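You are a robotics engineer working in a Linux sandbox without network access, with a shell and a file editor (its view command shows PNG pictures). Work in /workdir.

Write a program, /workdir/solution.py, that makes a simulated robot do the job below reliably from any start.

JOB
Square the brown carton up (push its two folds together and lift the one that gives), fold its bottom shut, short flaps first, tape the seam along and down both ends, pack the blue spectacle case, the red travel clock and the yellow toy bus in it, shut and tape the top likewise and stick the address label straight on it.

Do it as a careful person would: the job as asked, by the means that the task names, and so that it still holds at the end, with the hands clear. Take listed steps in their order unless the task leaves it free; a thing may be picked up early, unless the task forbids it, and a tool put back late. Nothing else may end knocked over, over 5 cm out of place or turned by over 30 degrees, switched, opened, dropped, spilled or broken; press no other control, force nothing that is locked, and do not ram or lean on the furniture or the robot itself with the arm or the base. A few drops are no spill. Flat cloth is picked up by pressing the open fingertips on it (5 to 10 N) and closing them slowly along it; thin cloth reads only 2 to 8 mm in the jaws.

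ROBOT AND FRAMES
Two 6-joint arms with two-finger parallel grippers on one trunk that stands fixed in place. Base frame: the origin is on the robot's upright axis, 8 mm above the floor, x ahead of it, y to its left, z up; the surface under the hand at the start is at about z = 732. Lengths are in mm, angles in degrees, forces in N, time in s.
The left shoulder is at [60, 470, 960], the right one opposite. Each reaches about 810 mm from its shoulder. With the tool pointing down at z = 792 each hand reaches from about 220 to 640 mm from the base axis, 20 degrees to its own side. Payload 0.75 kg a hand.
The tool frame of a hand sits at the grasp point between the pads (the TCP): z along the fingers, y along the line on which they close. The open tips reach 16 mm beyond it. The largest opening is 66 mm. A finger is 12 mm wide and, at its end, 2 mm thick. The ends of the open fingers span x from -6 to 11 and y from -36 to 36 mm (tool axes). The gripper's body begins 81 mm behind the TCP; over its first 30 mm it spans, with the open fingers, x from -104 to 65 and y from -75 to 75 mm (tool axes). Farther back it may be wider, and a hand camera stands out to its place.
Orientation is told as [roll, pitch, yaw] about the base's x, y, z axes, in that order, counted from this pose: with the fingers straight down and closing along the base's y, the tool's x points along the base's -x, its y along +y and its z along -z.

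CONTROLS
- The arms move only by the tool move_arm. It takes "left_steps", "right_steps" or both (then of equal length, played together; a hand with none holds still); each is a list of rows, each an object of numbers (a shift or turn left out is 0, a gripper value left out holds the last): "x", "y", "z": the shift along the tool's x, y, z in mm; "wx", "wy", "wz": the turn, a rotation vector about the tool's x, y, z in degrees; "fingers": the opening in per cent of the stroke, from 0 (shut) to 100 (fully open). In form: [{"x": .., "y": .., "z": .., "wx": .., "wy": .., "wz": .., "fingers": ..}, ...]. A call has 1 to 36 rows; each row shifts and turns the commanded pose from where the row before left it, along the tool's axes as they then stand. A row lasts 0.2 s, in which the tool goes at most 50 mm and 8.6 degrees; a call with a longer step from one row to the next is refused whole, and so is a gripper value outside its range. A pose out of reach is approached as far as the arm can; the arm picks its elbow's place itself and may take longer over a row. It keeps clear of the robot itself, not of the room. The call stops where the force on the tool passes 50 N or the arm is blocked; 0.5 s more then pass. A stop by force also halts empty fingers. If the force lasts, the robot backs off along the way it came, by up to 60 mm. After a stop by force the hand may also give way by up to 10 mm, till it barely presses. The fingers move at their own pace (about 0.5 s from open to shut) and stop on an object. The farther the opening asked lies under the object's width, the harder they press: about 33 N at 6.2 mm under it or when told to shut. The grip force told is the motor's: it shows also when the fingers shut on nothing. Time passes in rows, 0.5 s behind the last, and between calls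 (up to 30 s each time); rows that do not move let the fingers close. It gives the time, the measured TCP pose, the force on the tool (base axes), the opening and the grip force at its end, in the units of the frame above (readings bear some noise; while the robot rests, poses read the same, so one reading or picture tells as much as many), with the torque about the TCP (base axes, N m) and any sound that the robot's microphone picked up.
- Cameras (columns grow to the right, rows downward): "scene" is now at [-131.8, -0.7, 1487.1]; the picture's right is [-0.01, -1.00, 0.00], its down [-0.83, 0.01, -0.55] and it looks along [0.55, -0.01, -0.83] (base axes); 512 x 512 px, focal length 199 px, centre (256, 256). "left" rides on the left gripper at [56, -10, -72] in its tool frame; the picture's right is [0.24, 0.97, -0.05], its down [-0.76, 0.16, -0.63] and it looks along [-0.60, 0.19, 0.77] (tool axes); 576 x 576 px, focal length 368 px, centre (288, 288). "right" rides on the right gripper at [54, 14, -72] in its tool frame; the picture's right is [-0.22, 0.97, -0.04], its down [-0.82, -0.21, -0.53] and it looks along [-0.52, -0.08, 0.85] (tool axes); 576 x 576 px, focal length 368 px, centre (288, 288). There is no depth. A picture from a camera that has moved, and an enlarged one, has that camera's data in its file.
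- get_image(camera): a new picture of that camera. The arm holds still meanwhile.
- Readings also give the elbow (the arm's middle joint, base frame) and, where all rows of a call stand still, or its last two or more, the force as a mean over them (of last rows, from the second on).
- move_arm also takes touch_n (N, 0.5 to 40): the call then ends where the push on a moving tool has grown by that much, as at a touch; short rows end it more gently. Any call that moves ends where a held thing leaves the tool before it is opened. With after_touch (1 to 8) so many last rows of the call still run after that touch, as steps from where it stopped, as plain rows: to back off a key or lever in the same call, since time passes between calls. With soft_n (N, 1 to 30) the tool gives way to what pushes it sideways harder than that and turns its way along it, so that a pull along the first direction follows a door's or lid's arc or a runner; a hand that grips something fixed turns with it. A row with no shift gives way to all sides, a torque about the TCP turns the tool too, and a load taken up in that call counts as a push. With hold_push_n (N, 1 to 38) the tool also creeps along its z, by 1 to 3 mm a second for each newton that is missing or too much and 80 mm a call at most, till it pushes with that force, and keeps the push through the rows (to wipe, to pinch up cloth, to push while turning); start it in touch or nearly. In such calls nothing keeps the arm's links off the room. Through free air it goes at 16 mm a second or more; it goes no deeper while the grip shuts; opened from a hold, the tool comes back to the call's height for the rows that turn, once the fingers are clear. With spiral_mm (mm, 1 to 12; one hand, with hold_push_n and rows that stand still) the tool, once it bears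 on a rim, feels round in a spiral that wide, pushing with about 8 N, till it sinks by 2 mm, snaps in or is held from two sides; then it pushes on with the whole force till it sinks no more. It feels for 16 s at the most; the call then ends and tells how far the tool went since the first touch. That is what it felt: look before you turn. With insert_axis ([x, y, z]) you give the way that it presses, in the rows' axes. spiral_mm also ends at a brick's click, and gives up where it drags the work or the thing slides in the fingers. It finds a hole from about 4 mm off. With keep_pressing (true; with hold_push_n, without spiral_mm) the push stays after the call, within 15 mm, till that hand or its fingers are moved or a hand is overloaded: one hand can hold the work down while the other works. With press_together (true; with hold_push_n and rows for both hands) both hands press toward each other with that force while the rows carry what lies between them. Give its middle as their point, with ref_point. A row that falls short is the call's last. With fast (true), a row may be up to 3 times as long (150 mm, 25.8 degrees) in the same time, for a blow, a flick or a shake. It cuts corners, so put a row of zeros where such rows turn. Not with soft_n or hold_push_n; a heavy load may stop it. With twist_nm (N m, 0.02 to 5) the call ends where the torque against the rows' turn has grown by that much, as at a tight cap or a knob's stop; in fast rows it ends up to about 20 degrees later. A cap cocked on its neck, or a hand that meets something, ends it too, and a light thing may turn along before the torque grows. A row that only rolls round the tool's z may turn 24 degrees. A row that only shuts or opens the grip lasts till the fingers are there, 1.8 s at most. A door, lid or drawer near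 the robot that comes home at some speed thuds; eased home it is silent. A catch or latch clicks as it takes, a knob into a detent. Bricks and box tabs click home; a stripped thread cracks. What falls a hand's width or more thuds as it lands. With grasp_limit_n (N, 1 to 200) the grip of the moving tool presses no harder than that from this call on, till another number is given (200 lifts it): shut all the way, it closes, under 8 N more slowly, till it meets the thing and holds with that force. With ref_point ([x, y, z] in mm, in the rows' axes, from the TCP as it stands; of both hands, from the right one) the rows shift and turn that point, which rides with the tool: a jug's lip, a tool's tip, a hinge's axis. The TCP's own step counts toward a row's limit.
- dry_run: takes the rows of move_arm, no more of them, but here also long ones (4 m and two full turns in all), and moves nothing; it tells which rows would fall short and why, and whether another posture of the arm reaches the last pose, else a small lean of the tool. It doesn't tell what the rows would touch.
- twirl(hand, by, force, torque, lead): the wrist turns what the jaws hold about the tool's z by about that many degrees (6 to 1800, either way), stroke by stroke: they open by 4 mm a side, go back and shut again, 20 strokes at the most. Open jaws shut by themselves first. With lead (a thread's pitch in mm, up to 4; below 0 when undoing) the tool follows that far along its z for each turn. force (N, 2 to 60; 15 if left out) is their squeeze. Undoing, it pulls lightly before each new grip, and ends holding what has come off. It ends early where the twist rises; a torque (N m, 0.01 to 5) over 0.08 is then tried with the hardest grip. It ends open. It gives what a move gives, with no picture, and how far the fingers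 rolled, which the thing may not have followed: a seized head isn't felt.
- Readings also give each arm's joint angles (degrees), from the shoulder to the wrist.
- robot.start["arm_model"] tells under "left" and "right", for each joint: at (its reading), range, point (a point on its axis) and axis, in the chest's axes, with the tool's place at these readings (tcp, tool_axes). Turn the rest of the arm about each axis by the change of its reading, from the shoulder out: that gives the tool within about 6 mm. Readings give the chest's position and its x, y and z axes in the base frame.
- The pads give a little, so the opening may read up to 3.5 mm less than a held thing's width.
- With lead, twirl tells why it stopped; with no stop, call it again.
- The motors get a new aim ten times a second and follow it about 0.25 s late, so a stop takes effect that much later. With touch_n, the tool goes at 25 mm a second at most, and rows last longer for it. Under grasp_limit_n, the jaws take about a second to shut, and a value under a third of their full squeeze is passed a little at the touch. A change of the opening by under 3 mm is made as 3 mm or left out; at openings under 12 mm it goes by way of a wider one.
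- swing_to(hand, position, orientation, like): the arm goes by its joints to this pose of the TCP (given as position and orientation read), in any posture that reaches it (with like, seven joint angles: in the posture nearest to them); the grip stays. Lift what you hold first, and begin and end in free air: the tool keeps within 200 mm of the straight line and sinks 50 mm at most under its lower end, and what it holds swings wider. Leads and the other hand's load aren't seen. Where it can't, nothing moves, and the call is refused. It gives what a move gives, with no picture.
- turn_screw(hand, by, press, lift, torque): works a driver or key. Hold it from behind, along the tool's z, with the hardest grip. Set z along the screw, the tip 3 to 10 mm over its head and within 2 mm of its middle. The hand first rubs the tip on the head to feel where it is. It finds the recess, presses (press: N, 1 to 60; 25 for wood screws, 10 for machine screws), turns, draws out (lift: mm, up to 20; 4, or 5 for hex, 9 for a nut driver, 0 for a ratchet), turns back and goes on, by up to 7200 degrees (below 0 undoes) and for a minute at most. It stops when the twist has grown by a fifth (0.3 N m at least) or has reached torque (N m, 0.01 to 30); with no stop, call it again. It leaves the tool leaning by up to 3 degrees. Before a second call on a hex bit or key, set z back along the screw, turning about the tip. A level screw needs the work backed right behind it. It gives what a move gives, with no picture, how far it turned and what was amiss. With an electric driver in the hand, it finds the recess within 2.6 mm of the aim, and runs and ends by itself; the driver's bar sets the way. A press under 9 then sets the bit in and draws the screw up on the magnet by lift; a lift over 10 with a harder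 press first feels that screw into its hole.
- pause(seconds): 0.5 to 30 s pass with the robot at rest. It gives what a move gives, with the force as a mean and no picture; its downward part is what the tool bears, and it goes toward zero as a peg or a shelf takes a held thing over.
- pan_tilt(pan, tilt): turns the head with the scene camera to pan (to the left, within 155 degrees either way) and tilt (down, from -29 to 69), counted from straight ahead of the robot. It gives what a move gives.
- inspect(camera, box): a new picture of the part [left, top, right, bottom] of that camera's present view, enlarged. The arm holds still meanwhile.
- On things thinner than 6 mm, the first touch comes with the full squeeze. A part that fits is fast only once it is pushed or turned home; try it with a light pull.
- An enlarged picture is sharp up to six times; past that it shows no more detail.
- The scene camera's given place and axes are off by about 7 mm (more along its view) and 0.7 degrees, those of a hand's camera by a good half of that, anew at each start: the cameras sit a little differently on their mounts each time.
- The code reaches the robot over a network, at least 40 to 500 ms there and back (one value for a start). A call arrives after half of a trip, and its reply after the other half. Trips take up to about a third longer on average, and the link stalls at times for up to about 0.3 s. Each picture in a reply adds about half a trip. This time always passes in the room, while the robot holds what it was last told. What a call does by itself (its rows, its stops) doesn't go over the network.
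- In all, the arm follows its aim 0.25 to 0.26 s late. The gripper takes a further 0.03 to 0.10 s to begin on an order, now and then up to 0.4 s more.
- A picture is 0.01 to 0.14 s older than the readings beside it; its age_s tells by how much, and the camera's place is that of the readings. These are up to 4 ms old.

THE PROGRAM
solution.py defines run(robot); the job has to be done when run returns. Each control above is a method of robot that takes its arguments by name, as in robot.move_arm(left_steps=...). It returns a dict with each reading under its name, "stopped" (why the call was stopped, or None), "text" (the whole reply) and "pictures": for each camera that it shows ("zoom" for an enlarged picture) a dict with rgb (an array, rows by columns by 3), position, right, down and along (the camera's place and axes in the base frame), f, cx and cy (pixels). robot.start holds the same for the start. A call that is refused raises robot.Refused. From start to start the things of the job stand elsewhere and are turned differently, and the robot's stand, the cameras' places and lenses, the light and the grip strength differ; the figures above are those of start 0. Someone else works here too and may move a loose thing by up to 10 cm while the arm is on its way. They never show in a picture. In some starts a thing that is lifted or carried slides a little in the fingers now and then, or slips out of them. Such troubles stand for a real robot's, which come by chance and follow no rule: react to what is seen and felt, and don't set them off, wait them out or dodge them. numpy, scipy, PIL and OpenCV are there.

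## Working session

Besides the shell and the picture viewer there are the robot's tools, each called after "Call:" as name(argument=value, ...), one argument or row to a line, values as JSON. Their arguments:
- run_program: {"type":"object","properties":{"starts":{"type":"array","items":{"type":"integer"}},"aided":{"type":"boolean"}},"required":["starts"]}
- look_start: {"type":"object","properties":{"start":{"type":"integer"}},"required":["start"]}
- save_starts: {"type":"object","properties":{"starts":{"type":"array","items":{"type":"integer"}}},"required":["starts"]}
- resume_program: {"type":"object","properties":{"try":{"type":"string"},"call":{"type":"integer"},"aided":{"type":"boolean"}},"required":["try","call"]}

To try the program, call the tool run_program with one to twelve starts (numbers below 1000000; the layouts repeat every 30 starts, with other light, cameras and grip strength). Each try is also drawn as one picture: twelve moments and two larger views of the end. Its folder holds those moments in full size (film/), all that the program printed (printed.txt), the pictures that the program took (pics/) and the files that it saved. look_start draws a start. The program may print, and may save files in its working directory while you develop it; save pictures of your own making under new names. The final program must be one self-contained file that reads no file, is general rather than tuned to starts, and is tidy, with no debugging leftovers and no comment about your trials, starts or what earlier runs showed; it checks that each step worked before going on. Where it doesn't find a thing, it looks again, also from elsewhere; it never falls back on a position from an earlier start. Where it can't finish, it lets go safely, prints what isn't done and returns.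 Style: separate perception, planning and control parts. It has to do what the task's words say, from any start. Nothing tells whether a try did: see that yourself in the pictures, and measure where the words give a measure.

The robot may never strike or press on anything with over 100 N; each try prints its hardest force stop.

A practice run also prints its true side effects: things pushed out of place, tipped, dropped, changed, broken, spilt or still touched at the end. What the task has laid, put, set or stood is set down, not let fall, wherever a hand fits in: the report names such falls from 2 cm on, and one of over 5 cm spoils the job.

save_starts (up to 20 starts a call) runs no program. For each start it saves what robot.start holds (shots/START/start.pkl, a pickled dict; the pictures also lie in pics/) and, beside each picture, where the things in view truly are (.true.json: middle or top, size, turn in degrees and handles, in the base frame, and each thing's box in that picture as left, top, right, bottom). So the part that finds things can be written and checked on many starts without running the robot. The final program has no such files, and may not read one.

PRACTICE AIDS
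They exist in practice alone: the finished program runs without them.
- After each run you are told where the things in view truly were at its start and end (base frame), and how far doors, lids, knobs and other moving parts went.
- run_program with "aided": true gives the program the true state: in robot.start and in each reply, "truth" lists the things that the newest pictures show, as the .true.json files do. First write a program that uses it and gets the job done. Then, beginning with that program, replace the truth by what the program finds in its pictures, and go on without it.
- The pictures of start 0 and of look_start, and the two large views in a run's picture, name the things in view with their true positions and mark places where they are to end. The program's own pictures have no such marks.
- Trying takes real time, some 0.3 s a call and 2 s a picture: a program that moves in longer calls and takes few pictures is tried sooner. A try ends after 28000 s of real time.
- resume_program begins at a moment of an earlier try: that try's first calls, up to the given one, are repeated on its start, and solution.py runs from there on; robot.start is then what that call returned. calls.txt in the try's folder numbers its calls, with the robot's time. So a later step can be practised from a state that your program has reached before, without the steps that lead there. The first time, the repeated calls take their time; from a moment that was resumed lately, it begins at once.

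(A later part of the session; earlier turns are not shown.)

```bash
cd /workdir/dev; python3 -c "
from sub import *
sub('e_','np.arange(-24, 25, 1), 0.08)','np.arange(-24, 25, 1), 0.04)')"; cat > t2.py <<'E'
import lib
from lib import *
ims=[]
for f in ('069_start22/p007','069_start22/p016','069_start8/p060','069_start27/p061'):
    p=load_pic(f'/workdir/runs/{f}_genexpr.png'); T=layout(int(f.split('start')[1].split('/')[0])); z=p.d['table']
    c=vec(*T['blue spectacle case']['centre'][:2],z); print(T['blue spectacle case'])
    F=Finder(p,vec(420,100,z)); CASE.least=0; t=F.find(CASE,area(c,100,100,6)); print(t.pose.p,t.pose.yaw,t.stretch,t.score,F.tint(t),F.edges.quality(t.lines(p)))
    im=p.rgb.copy(); im[p.hidden]=im[p.hidden]*0.6+(0,0,60); im=cv2.resize(im,None,fx=2,fy=2,interpolation=cv2.INTER_CUBIC); draw(im,p,t.lines(p),(0,255,0),2)
    c=(p.project(t.middle)*2).astype(int); ims.append(im[max(c[1]-160,0):c[1]+160,max(c[0]-250,0):c[0]+350])
montage(ims,2)
E
python3 t2.py
```

```text
Traceback (most recent call last):
  File "/workdir/dev/t2.py", line 5, in <module>
    p=load_pic(f'/workdir/runs/{f}_genexpr.png'); T=layout(int(f.split('start')[1].split('/')[0])); z=p.d['table']
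                                                    ~~~~~~^^^^^^^^^^^^^^^^^^^^^^^^^^^^^^^^^^^^^^^^
  File "/workdir/dev/lib.py", line 27, in layout
    from maps import tr
  File "/workdir/dev/maps.py", line 21, in <module>
    st=int(ARG[0]); j=make(abs(st)); sc=j.scene; boxes=sc.fixtures() if st>0 else [ROBOT_PLATE]
           ~~~^^^
IndexError: list index out of range
```

View /workdir/tmp/m.png

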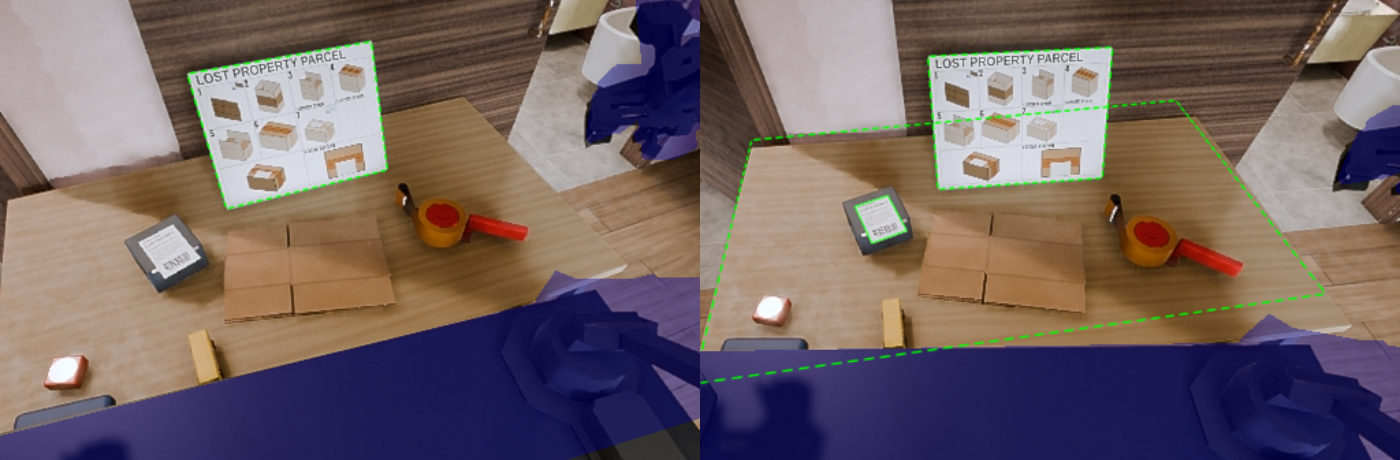

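```bash
cd /workdir/dev; sed -n 1,200p sim.py
```

```text
"""kinematic dry run on the true layouts: sim.py STEPS STARTS [-v]"""
import sys,time,traceback,types; sys.path.insert(0,'/workdir/dev')
import lib
from lib import *
DB=pickle.load(open('/workdir/dev/db.pkl','rb')); V='-v' in sys.argv
SAID=[]
lib.log=print if V else (lambda *a:SAID.append(' '.join(map(str,a))) if a[0] in os.environ.get('SAY','').split() else None); lib.truth_line=lambda T:''; lib.print=lib.log
Kinematics.lead=lambda s,*a:np.zeros(6)
class Fake:
    class Refused(Exception): pass
    def __init__(s,st):
        s.start=pickle.load(open(f'/workdir/shots/{st}/start.pkl','rb')); s.fresh={}; s.rows=0; s.notes=[]; s.z=DB[st]['z']
        s.q={h:six(s.start[h+'_joint angles']) for h in SIDES}; s.p={h:Kinematics(h).forward(s.q[h]) for h in SIDES}; s.w=dict.fromkeys(SIDES,66.); s.start=s.rep()
    def rep(s):
        r=dict(s.start); r['pictures']=dict.fromkeys(('zoom','scene'),s.start['pictures']['scene']); r['stopped']=None; r['text']='heard: rip\nheard: snap'
        for h in SIDES:
            p=Kinematics(h).forward(s.q[h]); p=p.shifted(UP*max(0,s.z-p.at(TIP)[2]))
            r[h+'_position']=list(p.p); r[h+'_orientation']=list(Rotation.from_matrix(p.R@TOOL_DOWN).as_euler('xyz',degrees=True)); r[h+'_joint angles']=np.insert(s.q[h],2,0); r[h+'_gripper_width']=s.w[h]
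        return r
    def where(s): return '>'.join(f.name for f in traceback.extract_stack() if '_all' in f.filename and f.name not in ('move','attempts'))
    def put(s,h,p,near,jump):
        K=Kinematics(h); q=K.inverse(p,near); s.p[h]=p
        if K.margin(q)<-3: s.notes.append(f'REACH {h} {s.where()}'); lib.log('reach',f0(q))
        elif jump and np.abs(q-s.q[h]).max()>35: s.notes.append(f'JUMP {h} {s.where()}')
        s.q[h]=q
    def swing_to(s,hand,position,orientation,like): s.put(hand,Pose(vec(*position),R_from_rpy(orientation)),six(like),False); return s.rep()
    def move_arm(s,**k):
        n=max(len(k.get(h+'_steps',[])) for h in SIDES); s.rows+=n+4
        for i in range(n):
            hs=[h for h in SIDES if h+'_steps' in k]
            for h in hs:
                r=k[h+'_steps'][i]; s.put(h,s.p[h]@Pose(vec(*[r.get(a,0) for a in 'xyz']),from_rotvec([r.get('w'+a,0) for a in 'xyz'])),s.q[h],True)
                if 'fingers' in r: s.w[h]=r['fingers']*.66
            if s.job.scene.things and i%2==(n-1)%2:
                for h in hs:
                    o=Kinematics(OTHER[h]); qo=s.q[OTHER[h]]; g=Room(h,s.job.scene.fixtures()+hand_boxes(o.forward(qo))[:4]+o.links(qo),s.w[h]).gaps(s.q[h])
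                    if g.min()<2 and not (g.argmin()==2 and 'take_label' in s.where()): s.notes.append(f"HIT {h} {'leaflet feeder label plate baseL baseR rail motor bracket camera upper fore'.split()[g.argmin()]} {s.where()}")
        return s.rep()
    def inspect(s,**k): return {'pictures':s.rep()['pictures']}
    get_image=inspect
    def __getattr__(s,n): return lambda **k:s.rep()
lib._move=Rig.move
for a in sys.argv[3:]:
    if a.endswith('.py'): exec(open(a).read(),vars(lib))
def make(st):
    job=Job(Fake(st)); job.rig.robot.job=job; d=DB[st]; sc=job.scene; z=d['z']
    def survey():
        for n,v in d.items():
            if n.isupper(): k=getattr(lib,n); sc.things[k]=Thing(k,upright(v[0],v[1],z,v[2]),vec(v[3],v[3],v[4]),0)
        sc.carton=Carton.flat(upright(*d['carton'][:2],z,d['carton'][2]))
    def look(guess,**k): sc.carton=guess; return guess
    sc.survey=survey; sc.look_for=lambda k,*a,**kw:sc.things[k]; sc.look_at_carton=look
    c=job.rig.calibration; c.table=z; c.see_fingers=lambda *a:True; c.solve=lambda:None
    job.rig.turn_head(0,0); survey()
    exec(open('/workdir/dev/stubs.py').read(),{**vars(lib),'job':job,'sc':sc})
    return job
def one(st):
    SAID.clear(); job=make(st); t=time.time(); names=sys.argv[1].split(','); out=''
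    if ':' in names[0]:
        N=[n for n,_ in Job.STEPS]; lo,hi=names[0].split(':'); names=N[N.index(lo) if lo else 0:N.index(hi)+1 if hi else None]
    if names[0]!='get_ready': [job.rig.swing(h,PARKED[h]) for h in SIDES]
    for n in names:
        try: (getattr(job,n) if hasattr(job,n) else lambda:getattr(lib,n)(job))(); lib.log('==',n,f0(job.scene.carton.base.p[:2]),round(job.scene.carton.base.yaw))
        except Trouble as e: out=f'TROUBLE {e} @'+'>'.join(f.name for f in traceback.extract_tb(e.__traceback__)[1:] if f.name!='attempts'); break
    c=job.scene.carton.base
    return f'{st} {time.time()-t:.0f}s sim{job.rig.robot.rows*.2:.0f} {f0([*c.p[:2],c.yaw])} {" ".join(SAID)} {out} '+'; '.join(dict.fromkeys(job.rig.robot.notes))
if __name__=='__main__':
    import multiprocessing as mp
    S=range(30) if sys.argv[2]=='all' else eval(sys.argv[2]+',')
    for r in (map(one,S) if V else mp.Pool(2).imap(one,S)): print(r,flush=True)
```

```bash
cd /workdir/dev; ls ../runs/047_start3/ | head -40 | tr '\n' ' '; cat > t2.py <<'E'
import lib
from lib import *
def one(f):
    p=load_pic(f); z=p.d['table']; a=vec(480,-170,z); out=f.split('runs/')[1][:16]
    for b in (0,1.5,2.5):
        q=copy.copy(p)
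        if b: q.rgb=cv2.GaussianBlur(p.rgb.astype(np.float32),(0,0),b)
        F=Finder(q,a); F.edges.ignore(grown(p.hidden|p.cover([b.corners() for b in ARM_BASES]),9))
        if not b: lf=F.find(LEAFLET,area(a+(160,-130,0),200,380,8))
        F.edges.ignore(p.cover(lf.solids(),5)); TABLE.least=-1
        t=F.find(TABLE,area(a+(80,-10,0),170,320,8)); out+=f' | {f0([*t.pose.p[:2]])} {t.pose.yaw:.1f} {t.score:.2f}'
    return out
if __name__=='__main__':
    import multiprocessing as mp
    fs=[f'/workdir/runs/069_start22/p{n:03d}_genexpr.png' for n in (6,15,21)]+[sorted(glob.glob(f'/workdir/runs/069_start{s}/p*_genexpr.png'))[k] for s in (1,21,26,9,15,18) for k in (0,-3)]
    for o in mp.Pool(2).imap(one,fs): print(o,flush=True)
E
time OMP_NUM_THREADS=1 python3 t2.py
```

```text
069_start22/p006 | [600, -91] 8.1 0.08 | [593, -93] 7.5 0.06 | [543, -97] 6.3 0.06
069_start22/p015 | [577, -90] 6.5 0.11 | [532, -97] 5.8 0.10 | [531, -98] 5.8 0.09
069_start22/p021 | [600, -114] 6.7 0.09 | [571, -112] 4.1 0.08 | [574, -113] 4.0 0.07
069_start1/p006_ | [523, -294] 1.9 0.13 | [522, -293] 1.8 0.11 | [517, -294] 1.5 0.09
069_start1/p056_ | [521, -286] 1.4 0.14 | [520, -286] 1.3 0.12 | [521, -289] 1.6 0.11
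069_start21/p006 | [476, -330] -13.2 0.12 | [481, -330] -13.0 0.13 | [478, -330] -13.4 0.11
069_start21/p053 | [449, -331] -13.9 0.17 | [449, -331] -14.0 0.15 | [445, -335] -14.4 0.13
069_start26/p006 | [510, -172] 1.8 0.13 | [509, -175] 1.7 0.13 | [533, -175] -0.2 0.12
069_start26/p061 | [507, -182] 0.7 0.13 | [528, -184] -0.9 0.10 | [531, -185] -1.2 0.10
069_start9/p006_ | [540, -336] -13.4 0.17 | [542, -336] -13.4 0.17 | [550, -336] -12.7 0.15
069_start9/p057_ | [526, -352] -13.2 0.25 | [528, -353] -13.2 0.21 | [528, -354] -13.5 0.17
069_start15/p006 | [517, -408] -12.0 0.18 | [519, -407] -12.0 0.17 | [519, -408] -12.1 0.15
069_start15/p096 | [493, -426] -13.6 0.22 | [494, -426] -13.6 0.19 | [495, -427] -13.6 0.16
069_start18/p006 | [566, -278] -7.8 0.23 | [566, -277] -7.9 0.19 | [571, -278] -7.6 0.14
069_start18/p053 | [540, -274] -8.0 0.20 | [539, -276] -8.4 0.16 | [540, -278] -8.4 0.13ls: cannot access '../runs/047_start3/': No such file or directory

real	0m31.807s
user	0m57.009s
sys	0m2.097s
```

```bash
cd /workdir/dev; cat > t2.py <<'E'
import lib
from lib import *
def one(f):
    p=load_pic(f); z=p.d['table']; a=vec(480,-170,z); out=f.split('runs/')[1][:16]
    F=Finder(p,a); F.edges.ignore(grown(p.hidden|p.cover([b.corners() for b in ARM_BASES]),9))
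    lf=F.find(LEAFLET,area(a+(160,-130,0),200,380,8))
    F.edges.ignore(p.cover(lf.solids(),3)); TABLE.least=-1
    B=lambda v:Thing(TABLE,upright(v[0],v[1],z,v[2]),vec(v[3],v[4],1),0)
    fits=[]
    for sx in (0.94,1,1.06):
      for sy in (0.96,1,1.04):
        K=Kind('t',[TABLE.solids[0]*(sx,sy,1)],{},TABLE.yaws,0)
        fits+=[climb(lambda v,l:F.score(B(v),l),(*s,sx,sy),(4,4,.5,.02,.02)) for s in F.candidates(K,area(a+(80,-10,0),170,320,10),1)]
    v,s=max(fits,key=lambda f:f[1]); im=p.rgb.copy(); draw(im,p,B(v).lines(p))
    return out+f' {f0(v[:2])} {v[2]:.1f} size {f0(v[3:]*(700,1250))} {s:.2f}',im
if __name__=='__main__':
    import multiprocessing as mp
    fs=[f'/workdir/runs/069_start22/p{n:03d}_genexpr.png' for n in (6,15)]+[sorted(glob.glob(f'/workdir/runs/069_start{s}/p*_genexpr.png'))[k] for s in (1,21,26,9,15,18,8,27,6,20,24) for k in (-3,)]; ims=[]
    for o,im in mp.Pool(2).imap(one,fs): print(o,flush=True); ims.append(im[60:440])
    montage(ims[:6],3)
E
time OMP_NUM_THREADS=1 python3 t2.py
```

```text
069_start22/p006 [592, -96] 6.4 size [686, 1271] 0.15
069_start22/p015 [607, -92] 6.4 size [644, 1262] 0.18
069_start1/p056_ [548, -298] 1.6 size [648, 1275] 0.24
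069_start21/p053 [456, -307] -13.7 size [694, 1200] 0.18
069_start26/p061 [526, -209] 1.0 size [665, 1305] 0.15
069_start9/p057_ [532, -328] -13.2 size [699, 1200] 0.26
069_start15/p096 [498, -401] -13.8 size [699, 1200] 0.22
069_start18/p053 [557, -287] -8.0 size [735, 1271] 0.25
069_start8/p059_ [618, -293] -12.7 size [706, 1279] 0.40
069_start27/p060 [535, -253] -11.4 size [742, 1275] 0.25
069_start6/p060_ [662, -208] 0.6 size [700, 1265] 0.48
069_start20/p053 [664, -203] 1.6 size [693, 1272] 0.49
069_start24/p054 [627, -296] -8.6 size [699, 1275] 0.39
real	0m49.620s
user	1m21.739s
sys	0m9.155s
```

```bash
cd /workdir/dev; python3 -c "
from sub import *
sub('e_','(-625, 625)','(-636, 636)')"; OMP_NUM_THREADS=1 python3 surv.py 069_start22:1 069_start22:15 069_start22:21 069_start1:40 069_start26:40 069_start21:40; python3 - <<'E'
from lib import *
DB=pickle.load(open('db.pkl','rb'))
for s,d in DB.items():
    o=[]
    for n in ('CASE','BUS','CLOCK','GUN'):
        v=d[n]; t=Thing(eval(n),upright(v[0],v[1],0,v[2]),np.ones(3),0); c=np.vstack(t.solids())
        if c[:,0].min()<235: o.append(f'{n} {c[:,0].min():.0f}..{c[:,0].max():.0f}')
    if o: print(s,o)
E
```

```text
069_start22:1 spectacle case leaflet 1.35 table 0.15 label 1.24 leaf@[124, -65, -1] err [13]
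069_start22:15 spectacle case leaflet 1.37 table 0.14 label 1.24 leaf@[126, -65, -1] err [12]
069_start22:21 spectacle case leaflet 1.33 table 0.09 label 1.17 leaf@[72, -62, -2] err [14]
069_start1:40 None leaflet 1.30 table 0.22 label 1.28 case 1.33 clock 1.16 bus 1.04 gun 1.26 leaf@[77, -30, -4] err [10, 9, 11, 8, 6] q0.32 cerr 6
069_start26:40 None leaflet 1.31 table 0.20 label 1.34 case 1.15 clock 1.25 bus 1.23 gun 1.26 leaf@[94, 3, 6] err [4, 5, 5, 4, 4] q0.28 cerr 3
069_start21:40 None leaflet 1.36 table 0.21 label 1.33 case 1.24 clock 1.16 bus 1.19 gun 1.07 leaf@[77, -122, 1] err [4, 3, 5, 3, 4] q0.38 cerr 3
9 ['GUN 217..455']
11 ['GUN 224..529']
18 ['GUN 202..457']
21 ['GUN 125..431']
22 ['CASE 178..234', 'BUS 205..309']
27 ['GUN 229..467']
```

View /workdir/tmp/m.png

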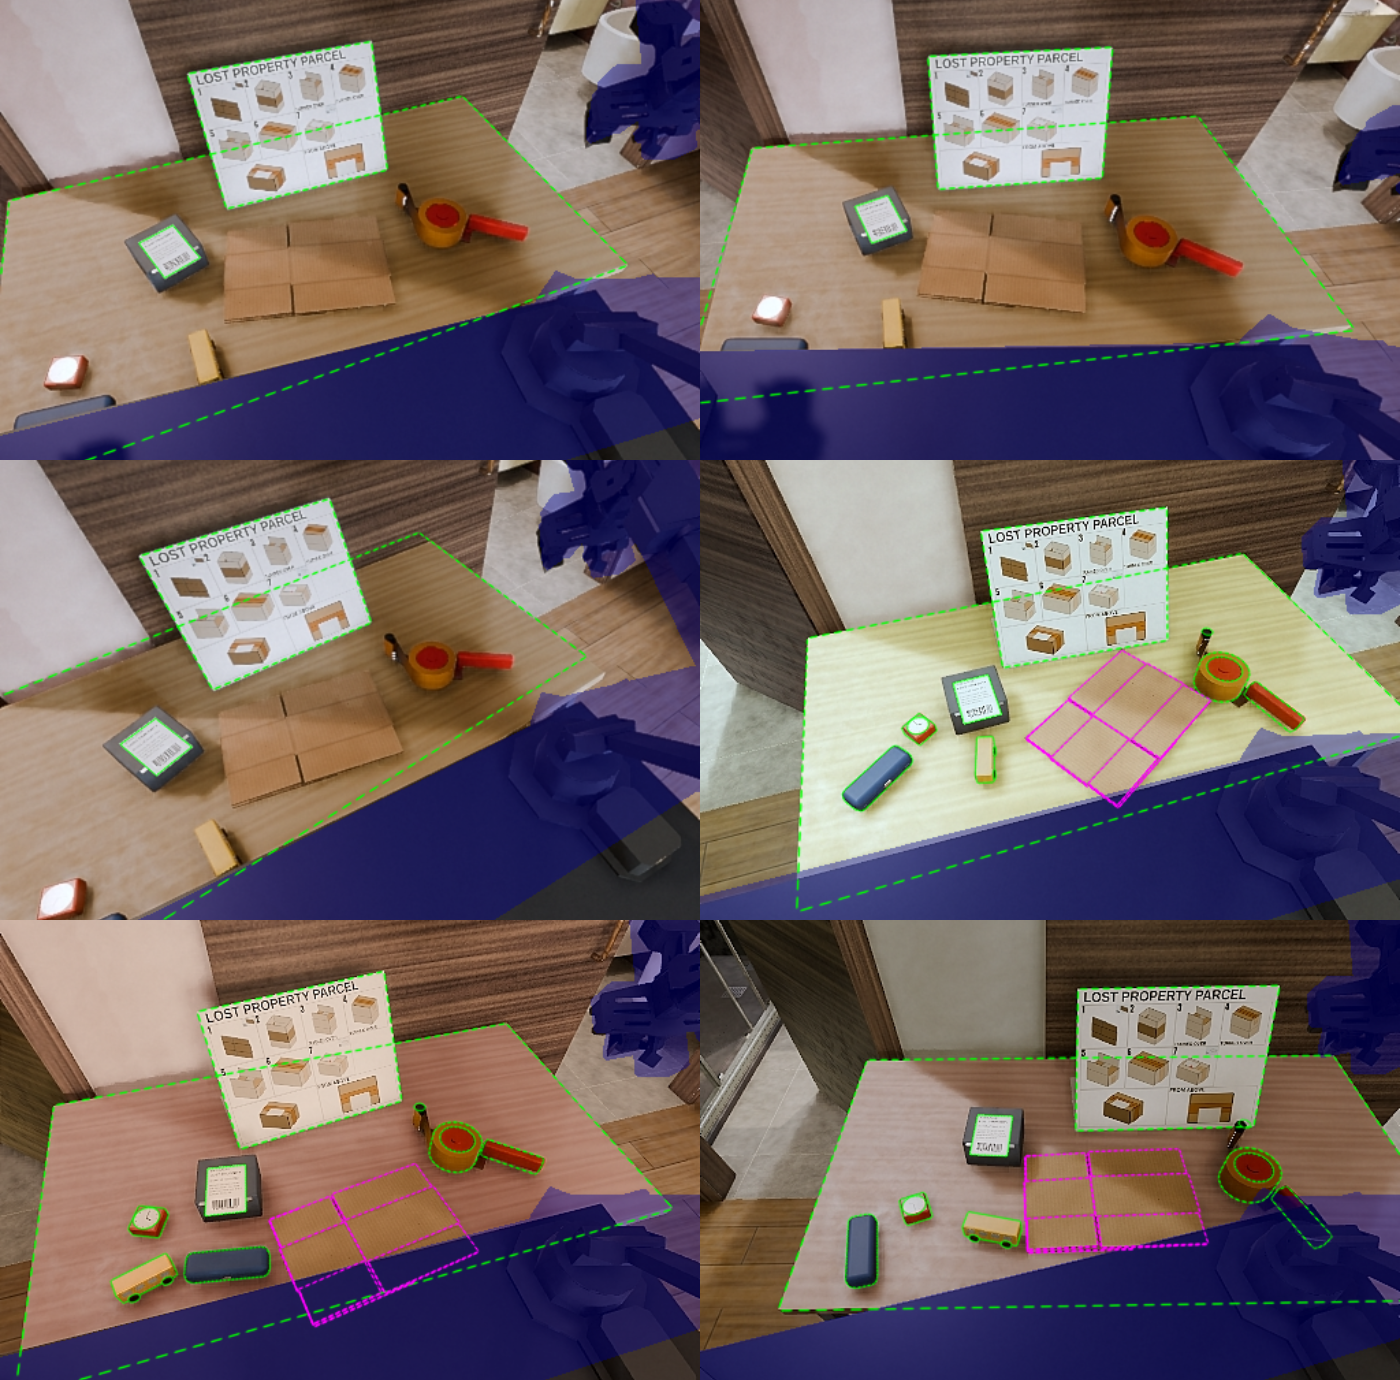

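```bash
cd /workdir; cat src/h_plan.py src/i_plan_steps.py
```

```text
# ======================================================================================
# Planning: room for an arm
# ======================================================================================

def around(*ranges):
    """All combinations of some values, each range given with its best value first; the best come first."""
    ranks = grid(*[np.arange(len(values)) for values in ranges])
    order = np.argsort(((ranks / np.maximum(ranks.max(0), 2)) ** 2).sum(1), kind='stable')
    return [tuple(values[k] for values, k in zip(ranges, rank)) for rank in ranks[order]]


def either_way(reach, step):
    return sorted(steps(reach, step), key=abs)


class Choice(namedtuple('Choice', 'option slack')):
    """An option with its slack: 1 or more is ample, at 0 or less it will not do and the choice is false."""

    def __bool__(self):
        return bool(self.slack > 0)


def best_of(options, slack):
    """The first option with ample slack. The more fair ones have been seen, the less will do."""
    best, fair = Choice(None, 0.0), 0
    for option in options:
        choice = Choice(option, slack(option))
        best = max(best, choice, key=lambda each: each.slack)
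        if best.slack * (1 + fair / 4) >= 1:
            break
        fair += bool(choice)
    return best


def least(slacks):
    """Make one slack of those that a generator yields, ending at the first that will not do."""
    def slack(option):
        lowest = 1.0
        for value in slacks(option):
            lowest = min(lowest, float(value))
            if lowest <= 0:
                break
        return lowest
    return slack


class Room:
    """What one arm, with its hand and its load, has to keep clear of."""

    BERTH = 30.0

    def __init__(self, side, boxes, width=WIDEST, load=NO_LOAD):
        self.arm, self.blocks = Kinematics(side), Blocks(boxes)
        self.hand = np.vstack([hand_points(round(width))] + [edge_points(box.corners(), 35) for box in load.boxes])

    def gaps(self, q):
        tool, joints, _ = self.arm.chain(q)
        ends = link_box(joints[2], joints[3], 32).corners()
        forearm = np.linspace(ends[::2], ends[1::2], 8).reshape(-1, 3)
        return self.blocks.gaps(np.vstack([tool.at(self.hand), forearm]))

    def slack(self, way, gap=12.0):
        """1 or more where a way is well within reach and clear by the gap, 0 or less where it is not at all."""
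        angles = [self.arm.inverse(goal.pose) for goal in as_goals(way)]
        slack = min(map(self.arm.margin, angles)) / 12
        if slack <= 0 or np.abs(np.diff(angles, axis=0)).max(initial=0) > 170:
            return 0.0
        return min(slack, min(self.gaps(q).min() for q in angles) / gap)

    def choose(self, options, gap=12.0):
        """The best of some ways."""
        return best_of(options, lambda way: self.slack(way, gap))

    def _raised(self, q, shift):
        raised = self.arm.inverse(self.arm.forward(q).shifted(shift), q)
        raised[2] = max(raised[2], CRANK + 20)
        return raised if self.arm.margin(raised) > 0 and np.abs(raised - q).max() < 60 else vec(*raised[:3], *q[3:])

    def _detours(self, start, goal):
        yield []
        for lift in (50, 100, 170, 250):
            first, last = self._raised(start, lift * UP), self._raised(goal, lift * UP)
            yield from ([last], [first], [first, last])
        chance = np.random.default_rng(0)
        for _ in range(150):
            first, middle, last = (self._raised(q, chance.uniform((-spread, -spread, 0), (spread, spread, 2 * spread)))
                                   for q, spread in ((start, 60), ((start + goal) / 2, 170), (goal, 60)))
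            yield [first, middle, last]

    def _spaced(self, corners):
        path = []
        for a, b in zip(corners, corners[1:]):
            poses = [self.arm.forward(q) for q in np.linspace(a, b, 5)]
            rows = max(np.max(np.divide(p.gap(n), (32, 6.4))) for p, n in zip(poses, poses[1:])) * 4
            path += list(np.linspace(a, b, int(max(rows, np.abs(b - a).max() / 12)) + 2)[1:])
        return path

    def route(self, start, pose):
        """Poses that lead from some joint angles to a pose, giving all things a berth."""
        goal = self.arm.inverse(pose)
        ends = [(self.arm.forward(q).p, self.gaps(q)) for q in (start, goal)]

        def is_clear(q, slope):
            here = self.arm.forward(q).p
            needed = np.min([gaps - 5 + slope * norm(here - end) for end, gaps in ends], 0)
            return (self.gaps(q) >= np.minimum(needed, self.BERTH)).all()

        for slope in (0.25, 0.0):
            for detour in self._detours(start, goal):
                path = self._spaced([start, *detour, goal])
                if all(is_clear(q, slope) for q in path):
                    return [self.arm.forward(q) for q in path]
        raise Trouble(f'there is no free way for the {self.arm.side} hand')


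def raised(side, pose, height):
    """A pose with the fingertips straight above another's, and the hand leaning as far as its reach asks."""
    arm, tip = Kinematics(side), pose.at(TIP) + height * UP
    outward = rot_z(heading(tip - arm.shoulder))
    poses = [tip_pose(tip, outward @ rot_y(-lean) @ outward.T @ pose.R) for lean in range(0, 25, 3)]
    return best_of(poses, lambda each: arm.margin(arm.inverse(each)) / 6).option or poses[0]


def choose_ways(ways, boxes, width=WIDEST):
    """For each hand the best of the ways that ways(side) yields."""
    chosen, slack = {}, 1.0
    for side in SIDES:
        choice = Room(side, boxes, width).choose(ways(side))
        if not choice:
            return choice
        chosen[side], slack = choice.option, min(slack, choice.slack)
    return Choice(chosen, slack)


# ======================================================================================
# Planning: where the hands go in each step
# ======================================================================================

PARKED = {'left': tip_pose((250, 440, 1030), tool_axes(0, 10)),
          'right': tip_pose((270, -530, 1110), tool_axes(-15, 30))}
# Fingertips (x, y, z, facing, lean, roll) of the left and the right hand as they are shown to the camera.
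SHOWN = [((400, 120, 880, 120, 20, 120), (360, -180, 880, 90, 20, 130)),
         ((330, 90, 880, 180, 20, 170), (320, -370, 880, 90, 20, 140)),
         ((300, -80, 880, -90, 40, -130), (300, -480, 880, 60, 40, 130)),
         ((250, 50, 1000, -150, 60, -170), (320, -200, 1000, 120, 20, 150)),
         ((390, 140, 880, -120, 40, -150), (250, -80, 1000, 90, 60, 140)),
         ((240, 190, 1000, -90, 20, -130), (350, -90, 880, 90, 40, 130)),
         ((300, 250, 880, -90, 40, -140), (260, -130, 1000, -120, 20, -120)),
         ((300, -60, 880, -90, 40, -130), (310, -510, 880, -120, 0, -70))]


def choose_place(scene, options, slacks):
    """The first good place for the carton, and the items that have to be put aside for it.

    slacks(place, boxes) yields what has to hold. The first option is where the carton is, for which less will do."""
    def best(places, but):
        slack = least(functools.partial(slacks, boxes=scene.boxes(but)))
        return best_of(places, lambda place: slack(place) / (0.35 if place is options[0] else 0.8))

    free = best(options, ITEMS)
    if not free:
        raise Trouble('there is no room to work on the table')
    as_it_is = best(options, ())
    if as_it_is.slack >= min(free.slack, 0.8):
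        return as_it_is.option, []
    return free.option, [kind for kind in ITEMS if best([free.option], set(ITEMS) - {kind}).slack < min(free.slack, 1)]


def from_above(pose):
    return [pose.shifted(65 * UP), pose]


def plan_touch(scene, side, near):
    """A pose with the shut fingers on a free spot of the table."""
    places = scene.places(near, 200, 25)
    places = places[scene.edge_distance(places) > 50]
    room = Room(side, scene.boxes() + [scene.carton.box], 0)
    return room.choose(([tip_pose(place, tool_axes(-45 * SIDES[side], 5))]
                        for place in sorted(places, key=lambda place: norm(place[:2] - near))), 35)


class FoldGrip(namedtuple('FoldGrip', 'side lean roll rise', defaults=[0.0])):
    """The upper edges of the fingertips, set into one of the lying carton's two folds or a little higher."""

    def edge(self, tool):
        return tool.at((8.2 if self.roll else -1.7, 0, TIP[2]))

    def pose(self, carton, back=0.0, up=0.0):
        """The tool's pose at the fold, or back and up from it; never lower than with the fingertips on the table."""
        sign = SIDES[self.side]
        spot = carton.tube.at(-sign * (LENGTH * EX + WIDTH * carton.across) / 2) + carton.base.R @ (-sign * back, 0, up)
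        spot[2] = max(spot[2], carton.base.p[2] + 10 * sin(self.lean)) + self.rise
        axes = tool_axes(carton.base.yaw + 90 - 90 * sign, self.lean, self.roll)
        return Pose(spot - self.edge(Pose(np.zeros(3), axes)), axes)


FOLD_GRIPS = {'left': [FoldGrip('left', lean, 0) for lean in (27, 25, 30)],
              'right': [FoldGrip('right', 20, 180), FoldGrip('right', 28, 0), FoldGrip('right', 15, 180)]}
FOLD_WIDTHS = {'left': 14, 'right': 44}
BACKSTOP = FoldGrip('left', 40, 0, 6)
HALF_OPEN, PAST_SQUARE, OVERBENT = 60.0, 91.0, 135.0


def plan_opening(carton, boxes):
    """How each hand takes its fold of the lying carton."""
    shapes = [carton._replace(corner=corner) for corner in (carton.corner, 35, HALF_OPEN)]
    grips, slack = {}, 1.0
    for side, options in FOLD_GRIPS.items():
        room = Room(side, boxes, FOLD_WIDTHS[side])
        choice = best_of(options, lambda grip: room.slack([grip.pose(carton, 10), *map(grip.pose, shapes)]))
        if not choice:
            return choice
        grips[side], slack = choice.option, min(slack, choice.slack)
    return Choice(grips, min(slack, Blocks([ROBOT_PLATE]).gaps(shapes[1].outline()).min() / 20 - 0.4))


@functools.lru_cache(maxsize=None)
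def sites(table):
    """Places for the standing carton within reach of both hands, the best first."""
    near = around(either_way(75, 15), either_way(80, 20), either_way(15, 5))
    far = around(either_way(80, 20), (0, -110, 110, -140, 150, 190, 230), (0, -15, -30, -45))
    return [upright(395 + x, y - 90, table, yaw - 44) for x, y, yaw in near + far]


def plan_lift_by_flap(carton, site, boxes):
    """Poses in which the right hand nears the lying carton's upper flap, pinches it, lifts it and stands it up."""
    def way(turn, tilt, roll):
        def pinch(shape, tilt=0):
            hinge = shape.hinge(BACK)
            return tip_pose(hinge.at((0, -2 - tilt / 4, 26)), hinge.R @ rot_x(tilt) @ tool_axes(0, 0, roll) @ rot_y(turn))

        grasp, down = pinch(carton, tilt), pinch(carton._replace(base=site, lying=False))
        return [grasp.shifted(carton.tube.R @ (0, 0, 60)), grasp, pinch(carton, 10).shifted(130 * UP),
                down.shifted(36 * UP), down]

    return Room('right', boxes, 50).choose(way(*values) for values in around(either_way(45, 15), (25, 35), (0, 180)))


def plan_bending_place(scene, carton, right, boxes):
    """The carton moved to where there is room to bend it past square and to pick it up."""
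    rooms = {side: Room(side, boxes, FOLD_WIDTHS[side]) for side in SIDES}
    site = upright(385, -125, scene.table, -42)

    def slacks(moved):
        shapes = [moved._replace(corner=corner) for corner in (HALF_OPEN, PAST_SQUARE, OVERBENT)]
        yield rooms['left'].slack([BACKSTOP.pose(moved)])
        yield scene.edge_distance(moved.middle) / 50 - 1.2
        yield rooms['left'].blocks.gaps(np.vstack([shape.outline() for shape in shapes])).min() / 12
        yield rooms['right'].slack([right.pose(shape) for shape in shapes])
        yield plan_lift_by_flap(shapes[1], site, boxes).slack

    return best_of((carton._replace(base=carton.base @ upright(x, y, 0, turn)) for x, y, turn in
                    around((0, 30, 60, 90), either_way(25, 25), either_way(12, 12))), least(slacks))


def plan_flat_place(scene):
    """Where the flat carton can be opened, as near as may be to where it lies."""
    carton, start = scene.carton, dragged_at(scene.carton)
    points = start.local(carton.outline())

    def slacks(moved, boxes):
        blocks = Blocks(boxes)
        yield Kinematics('left').margin(Kinematics('left').inverse(FOLD_GRIPS['left'][-1].pose(moved))) / 12
        yield scene.edge_distance(moved.base.at([(0, 0, 0), (LENGTH + WIDTH, 0, 0)])).min() / 40 - 1.5
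        needed = np.minimum(blocks.gaps(start.at(points)) - 3, 7)
        yield all((blocks.gaps(start.toward(dragged_at(moved), share).at(points)) >= needed).all()
                  for share in (1, 0.5, 0.75, 0.25))
        opening = plan_opening(moved, boxes)
        yield opening.slack - 0.1
        yield plan_bending_place(scene, moved, opening.option['right'], boxes).slack

    options = [carton._replace(base=upright(x, y, scene.table, yaw))
               for x, y, yaw in grid(range(300, 460, 20), range(-180, 130, 20), range(-110, -45, 10))]
    options.sort(key=lambda moved: np.dot(start.gap(dragged_at(moved)), (1, 3)))
    return choose_place(scene, [carton] + options, slacks)


def dragged_at(carton, side='right'):
    return carton.base @ upright(30 if side == 'left' else LENGTH - 15, 0, 9, 0)


def plan_drag(side, start, end, boxes):
    """Poses for a hand that comes down on something, slides it from frame to frame under its fingertips and rises."""
    radial = heading((start.p + end.p) / 2 - Kinematics(side).shoulder)
    spots = [start.p + 30 * UP, *np.linspace(start.p, end.p, 4), end.p + 25 * UP]
    return Room(side, boxes, 0).choose([tip_pose(spot, tool_axes(radial - SIDES[side] * turn, lean, roll)) for spot in spots]
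                                       for lean, turn, roll in around((20, 30, 10, 40, 50), (30, 0, -30), (0, 60, -60)))


def item_grasp(thing, lean, cant=0.0):
    """The tool's pose, in an item's frame, that takes it across its width."""
    axes = rot_x(cant) @ tool_axes(0, lean)
    height = max({CASE: 11.0, BUS: 20.0, CLOCK: 6.0}[thing.kind], 3 + 35 * abs(sin(cant)) + 5 * abs(sin(lean)))
    return tip_pose(height * UP + 9 * axes[:, 2] * (1, 1, 0), axes)


def plan_item_grasp(scene, thing):
    """Any grasp, in the item's frame, with which the left hand can pick it up."""
    room = Room('left', scene.boxes(but=[thing.kind]) + [scene.carton.box, scene.top(12)])
    grasps = (thing.pose.inverse() @ alike.pose @ item_grasp(thing, *tilt)
              for tilt in around(either_way(40, 10), either_way(10, 10)) for alike in thing.turns())
    return best_of(grasps, lambda grasp: room.slack(from_above(thing.pose @ grasp), 6))


def resting_slacks(scene, thing, gap):
    """What has to hold for an item to lie on the table, apart from the rest and in view."""
    blocks, points = Blocks(scene.boxes(but=[thing.kind]) + [scene.carton.box]), edge_points(thing.box.corners())
    yield scene.edge_distance(points).min() / 30 - 0.5
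    yield blocks.gaps(points).min() / gap - 0.8
    yield blocks.hide(EYE, points).mean() < 0.2


def plan_aside(scene, thing):
    """A grasp for the left hand, and a free place for the item well away from the work."""
    grasp = plan_item_grasp(scene, thing)
    if not grasp:
        return grasp
    room = Room('left', scene.boxes(but=[thing.kind]) + [scene.carton.box, scene.top(12)])

    def slacks(moved):
        yield from resting_slacks(scene, moved, 25)
        yield room.slack(from_above(moved.pose @ grasp.option))
        yield max(room.slack(from_above(alike.pose @ item_grasp(thing, 25))) for alike in moved.turns())

    places = sorted(scene.places((380, 300), 200, 25), key=lambda place: norm(place[:2] - (360, 330)))
    moved = best_of((thing._replace(pose=upright(*place, thing.pose.yaw + turn))
                     for place in places for turn in either_way(60, 30)), least(slacks))
    return moved and Choice((grasp.option, moved.option.pose), min(grasp.slack, moved.slack))


def plan_pull(scene, thing):
    """Where an item that cannot be picked up is to be slid, and the left hand's poses for that."""
    boxes = scene.boxes(but=[thing.kind]) + [scene.carton.box]
    blocks, points = Blocks(boxes), edge_points(thing.box.corners())
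    top, needed = thing.pose.shifted(thing.size * UP), np.minimum(blocks.gaps(points) - 2, 10)

    def slacks(shift):
        moved = thing._replace(pose=thing.pose.shifted(shift))
        yield from resting_slacks(scene, moved, 15)
        yield all((blocks.gaps(points + share * shift) >= needed).all() for share in (0.2, 0.4, 0.6, 0.8))
        yield plan_drag('left', top, top.shifted(shift), boxes).slack
        yield plan_item_grasp(scene, moved._replace(pose=moved.pose.shifted(-12 * unit(shift)))).slack

    shift = best_of((rot_z(way) @ EX * far for far in (60, 100, 140, 190) for way in range(0, 360, 20)), least(slacks))
    return shift and shift._replace(option=(thing.pose.shifted(shift.option),
                                            plan_drag('left', top, top.shifted(shift.option), boxes).option))
```

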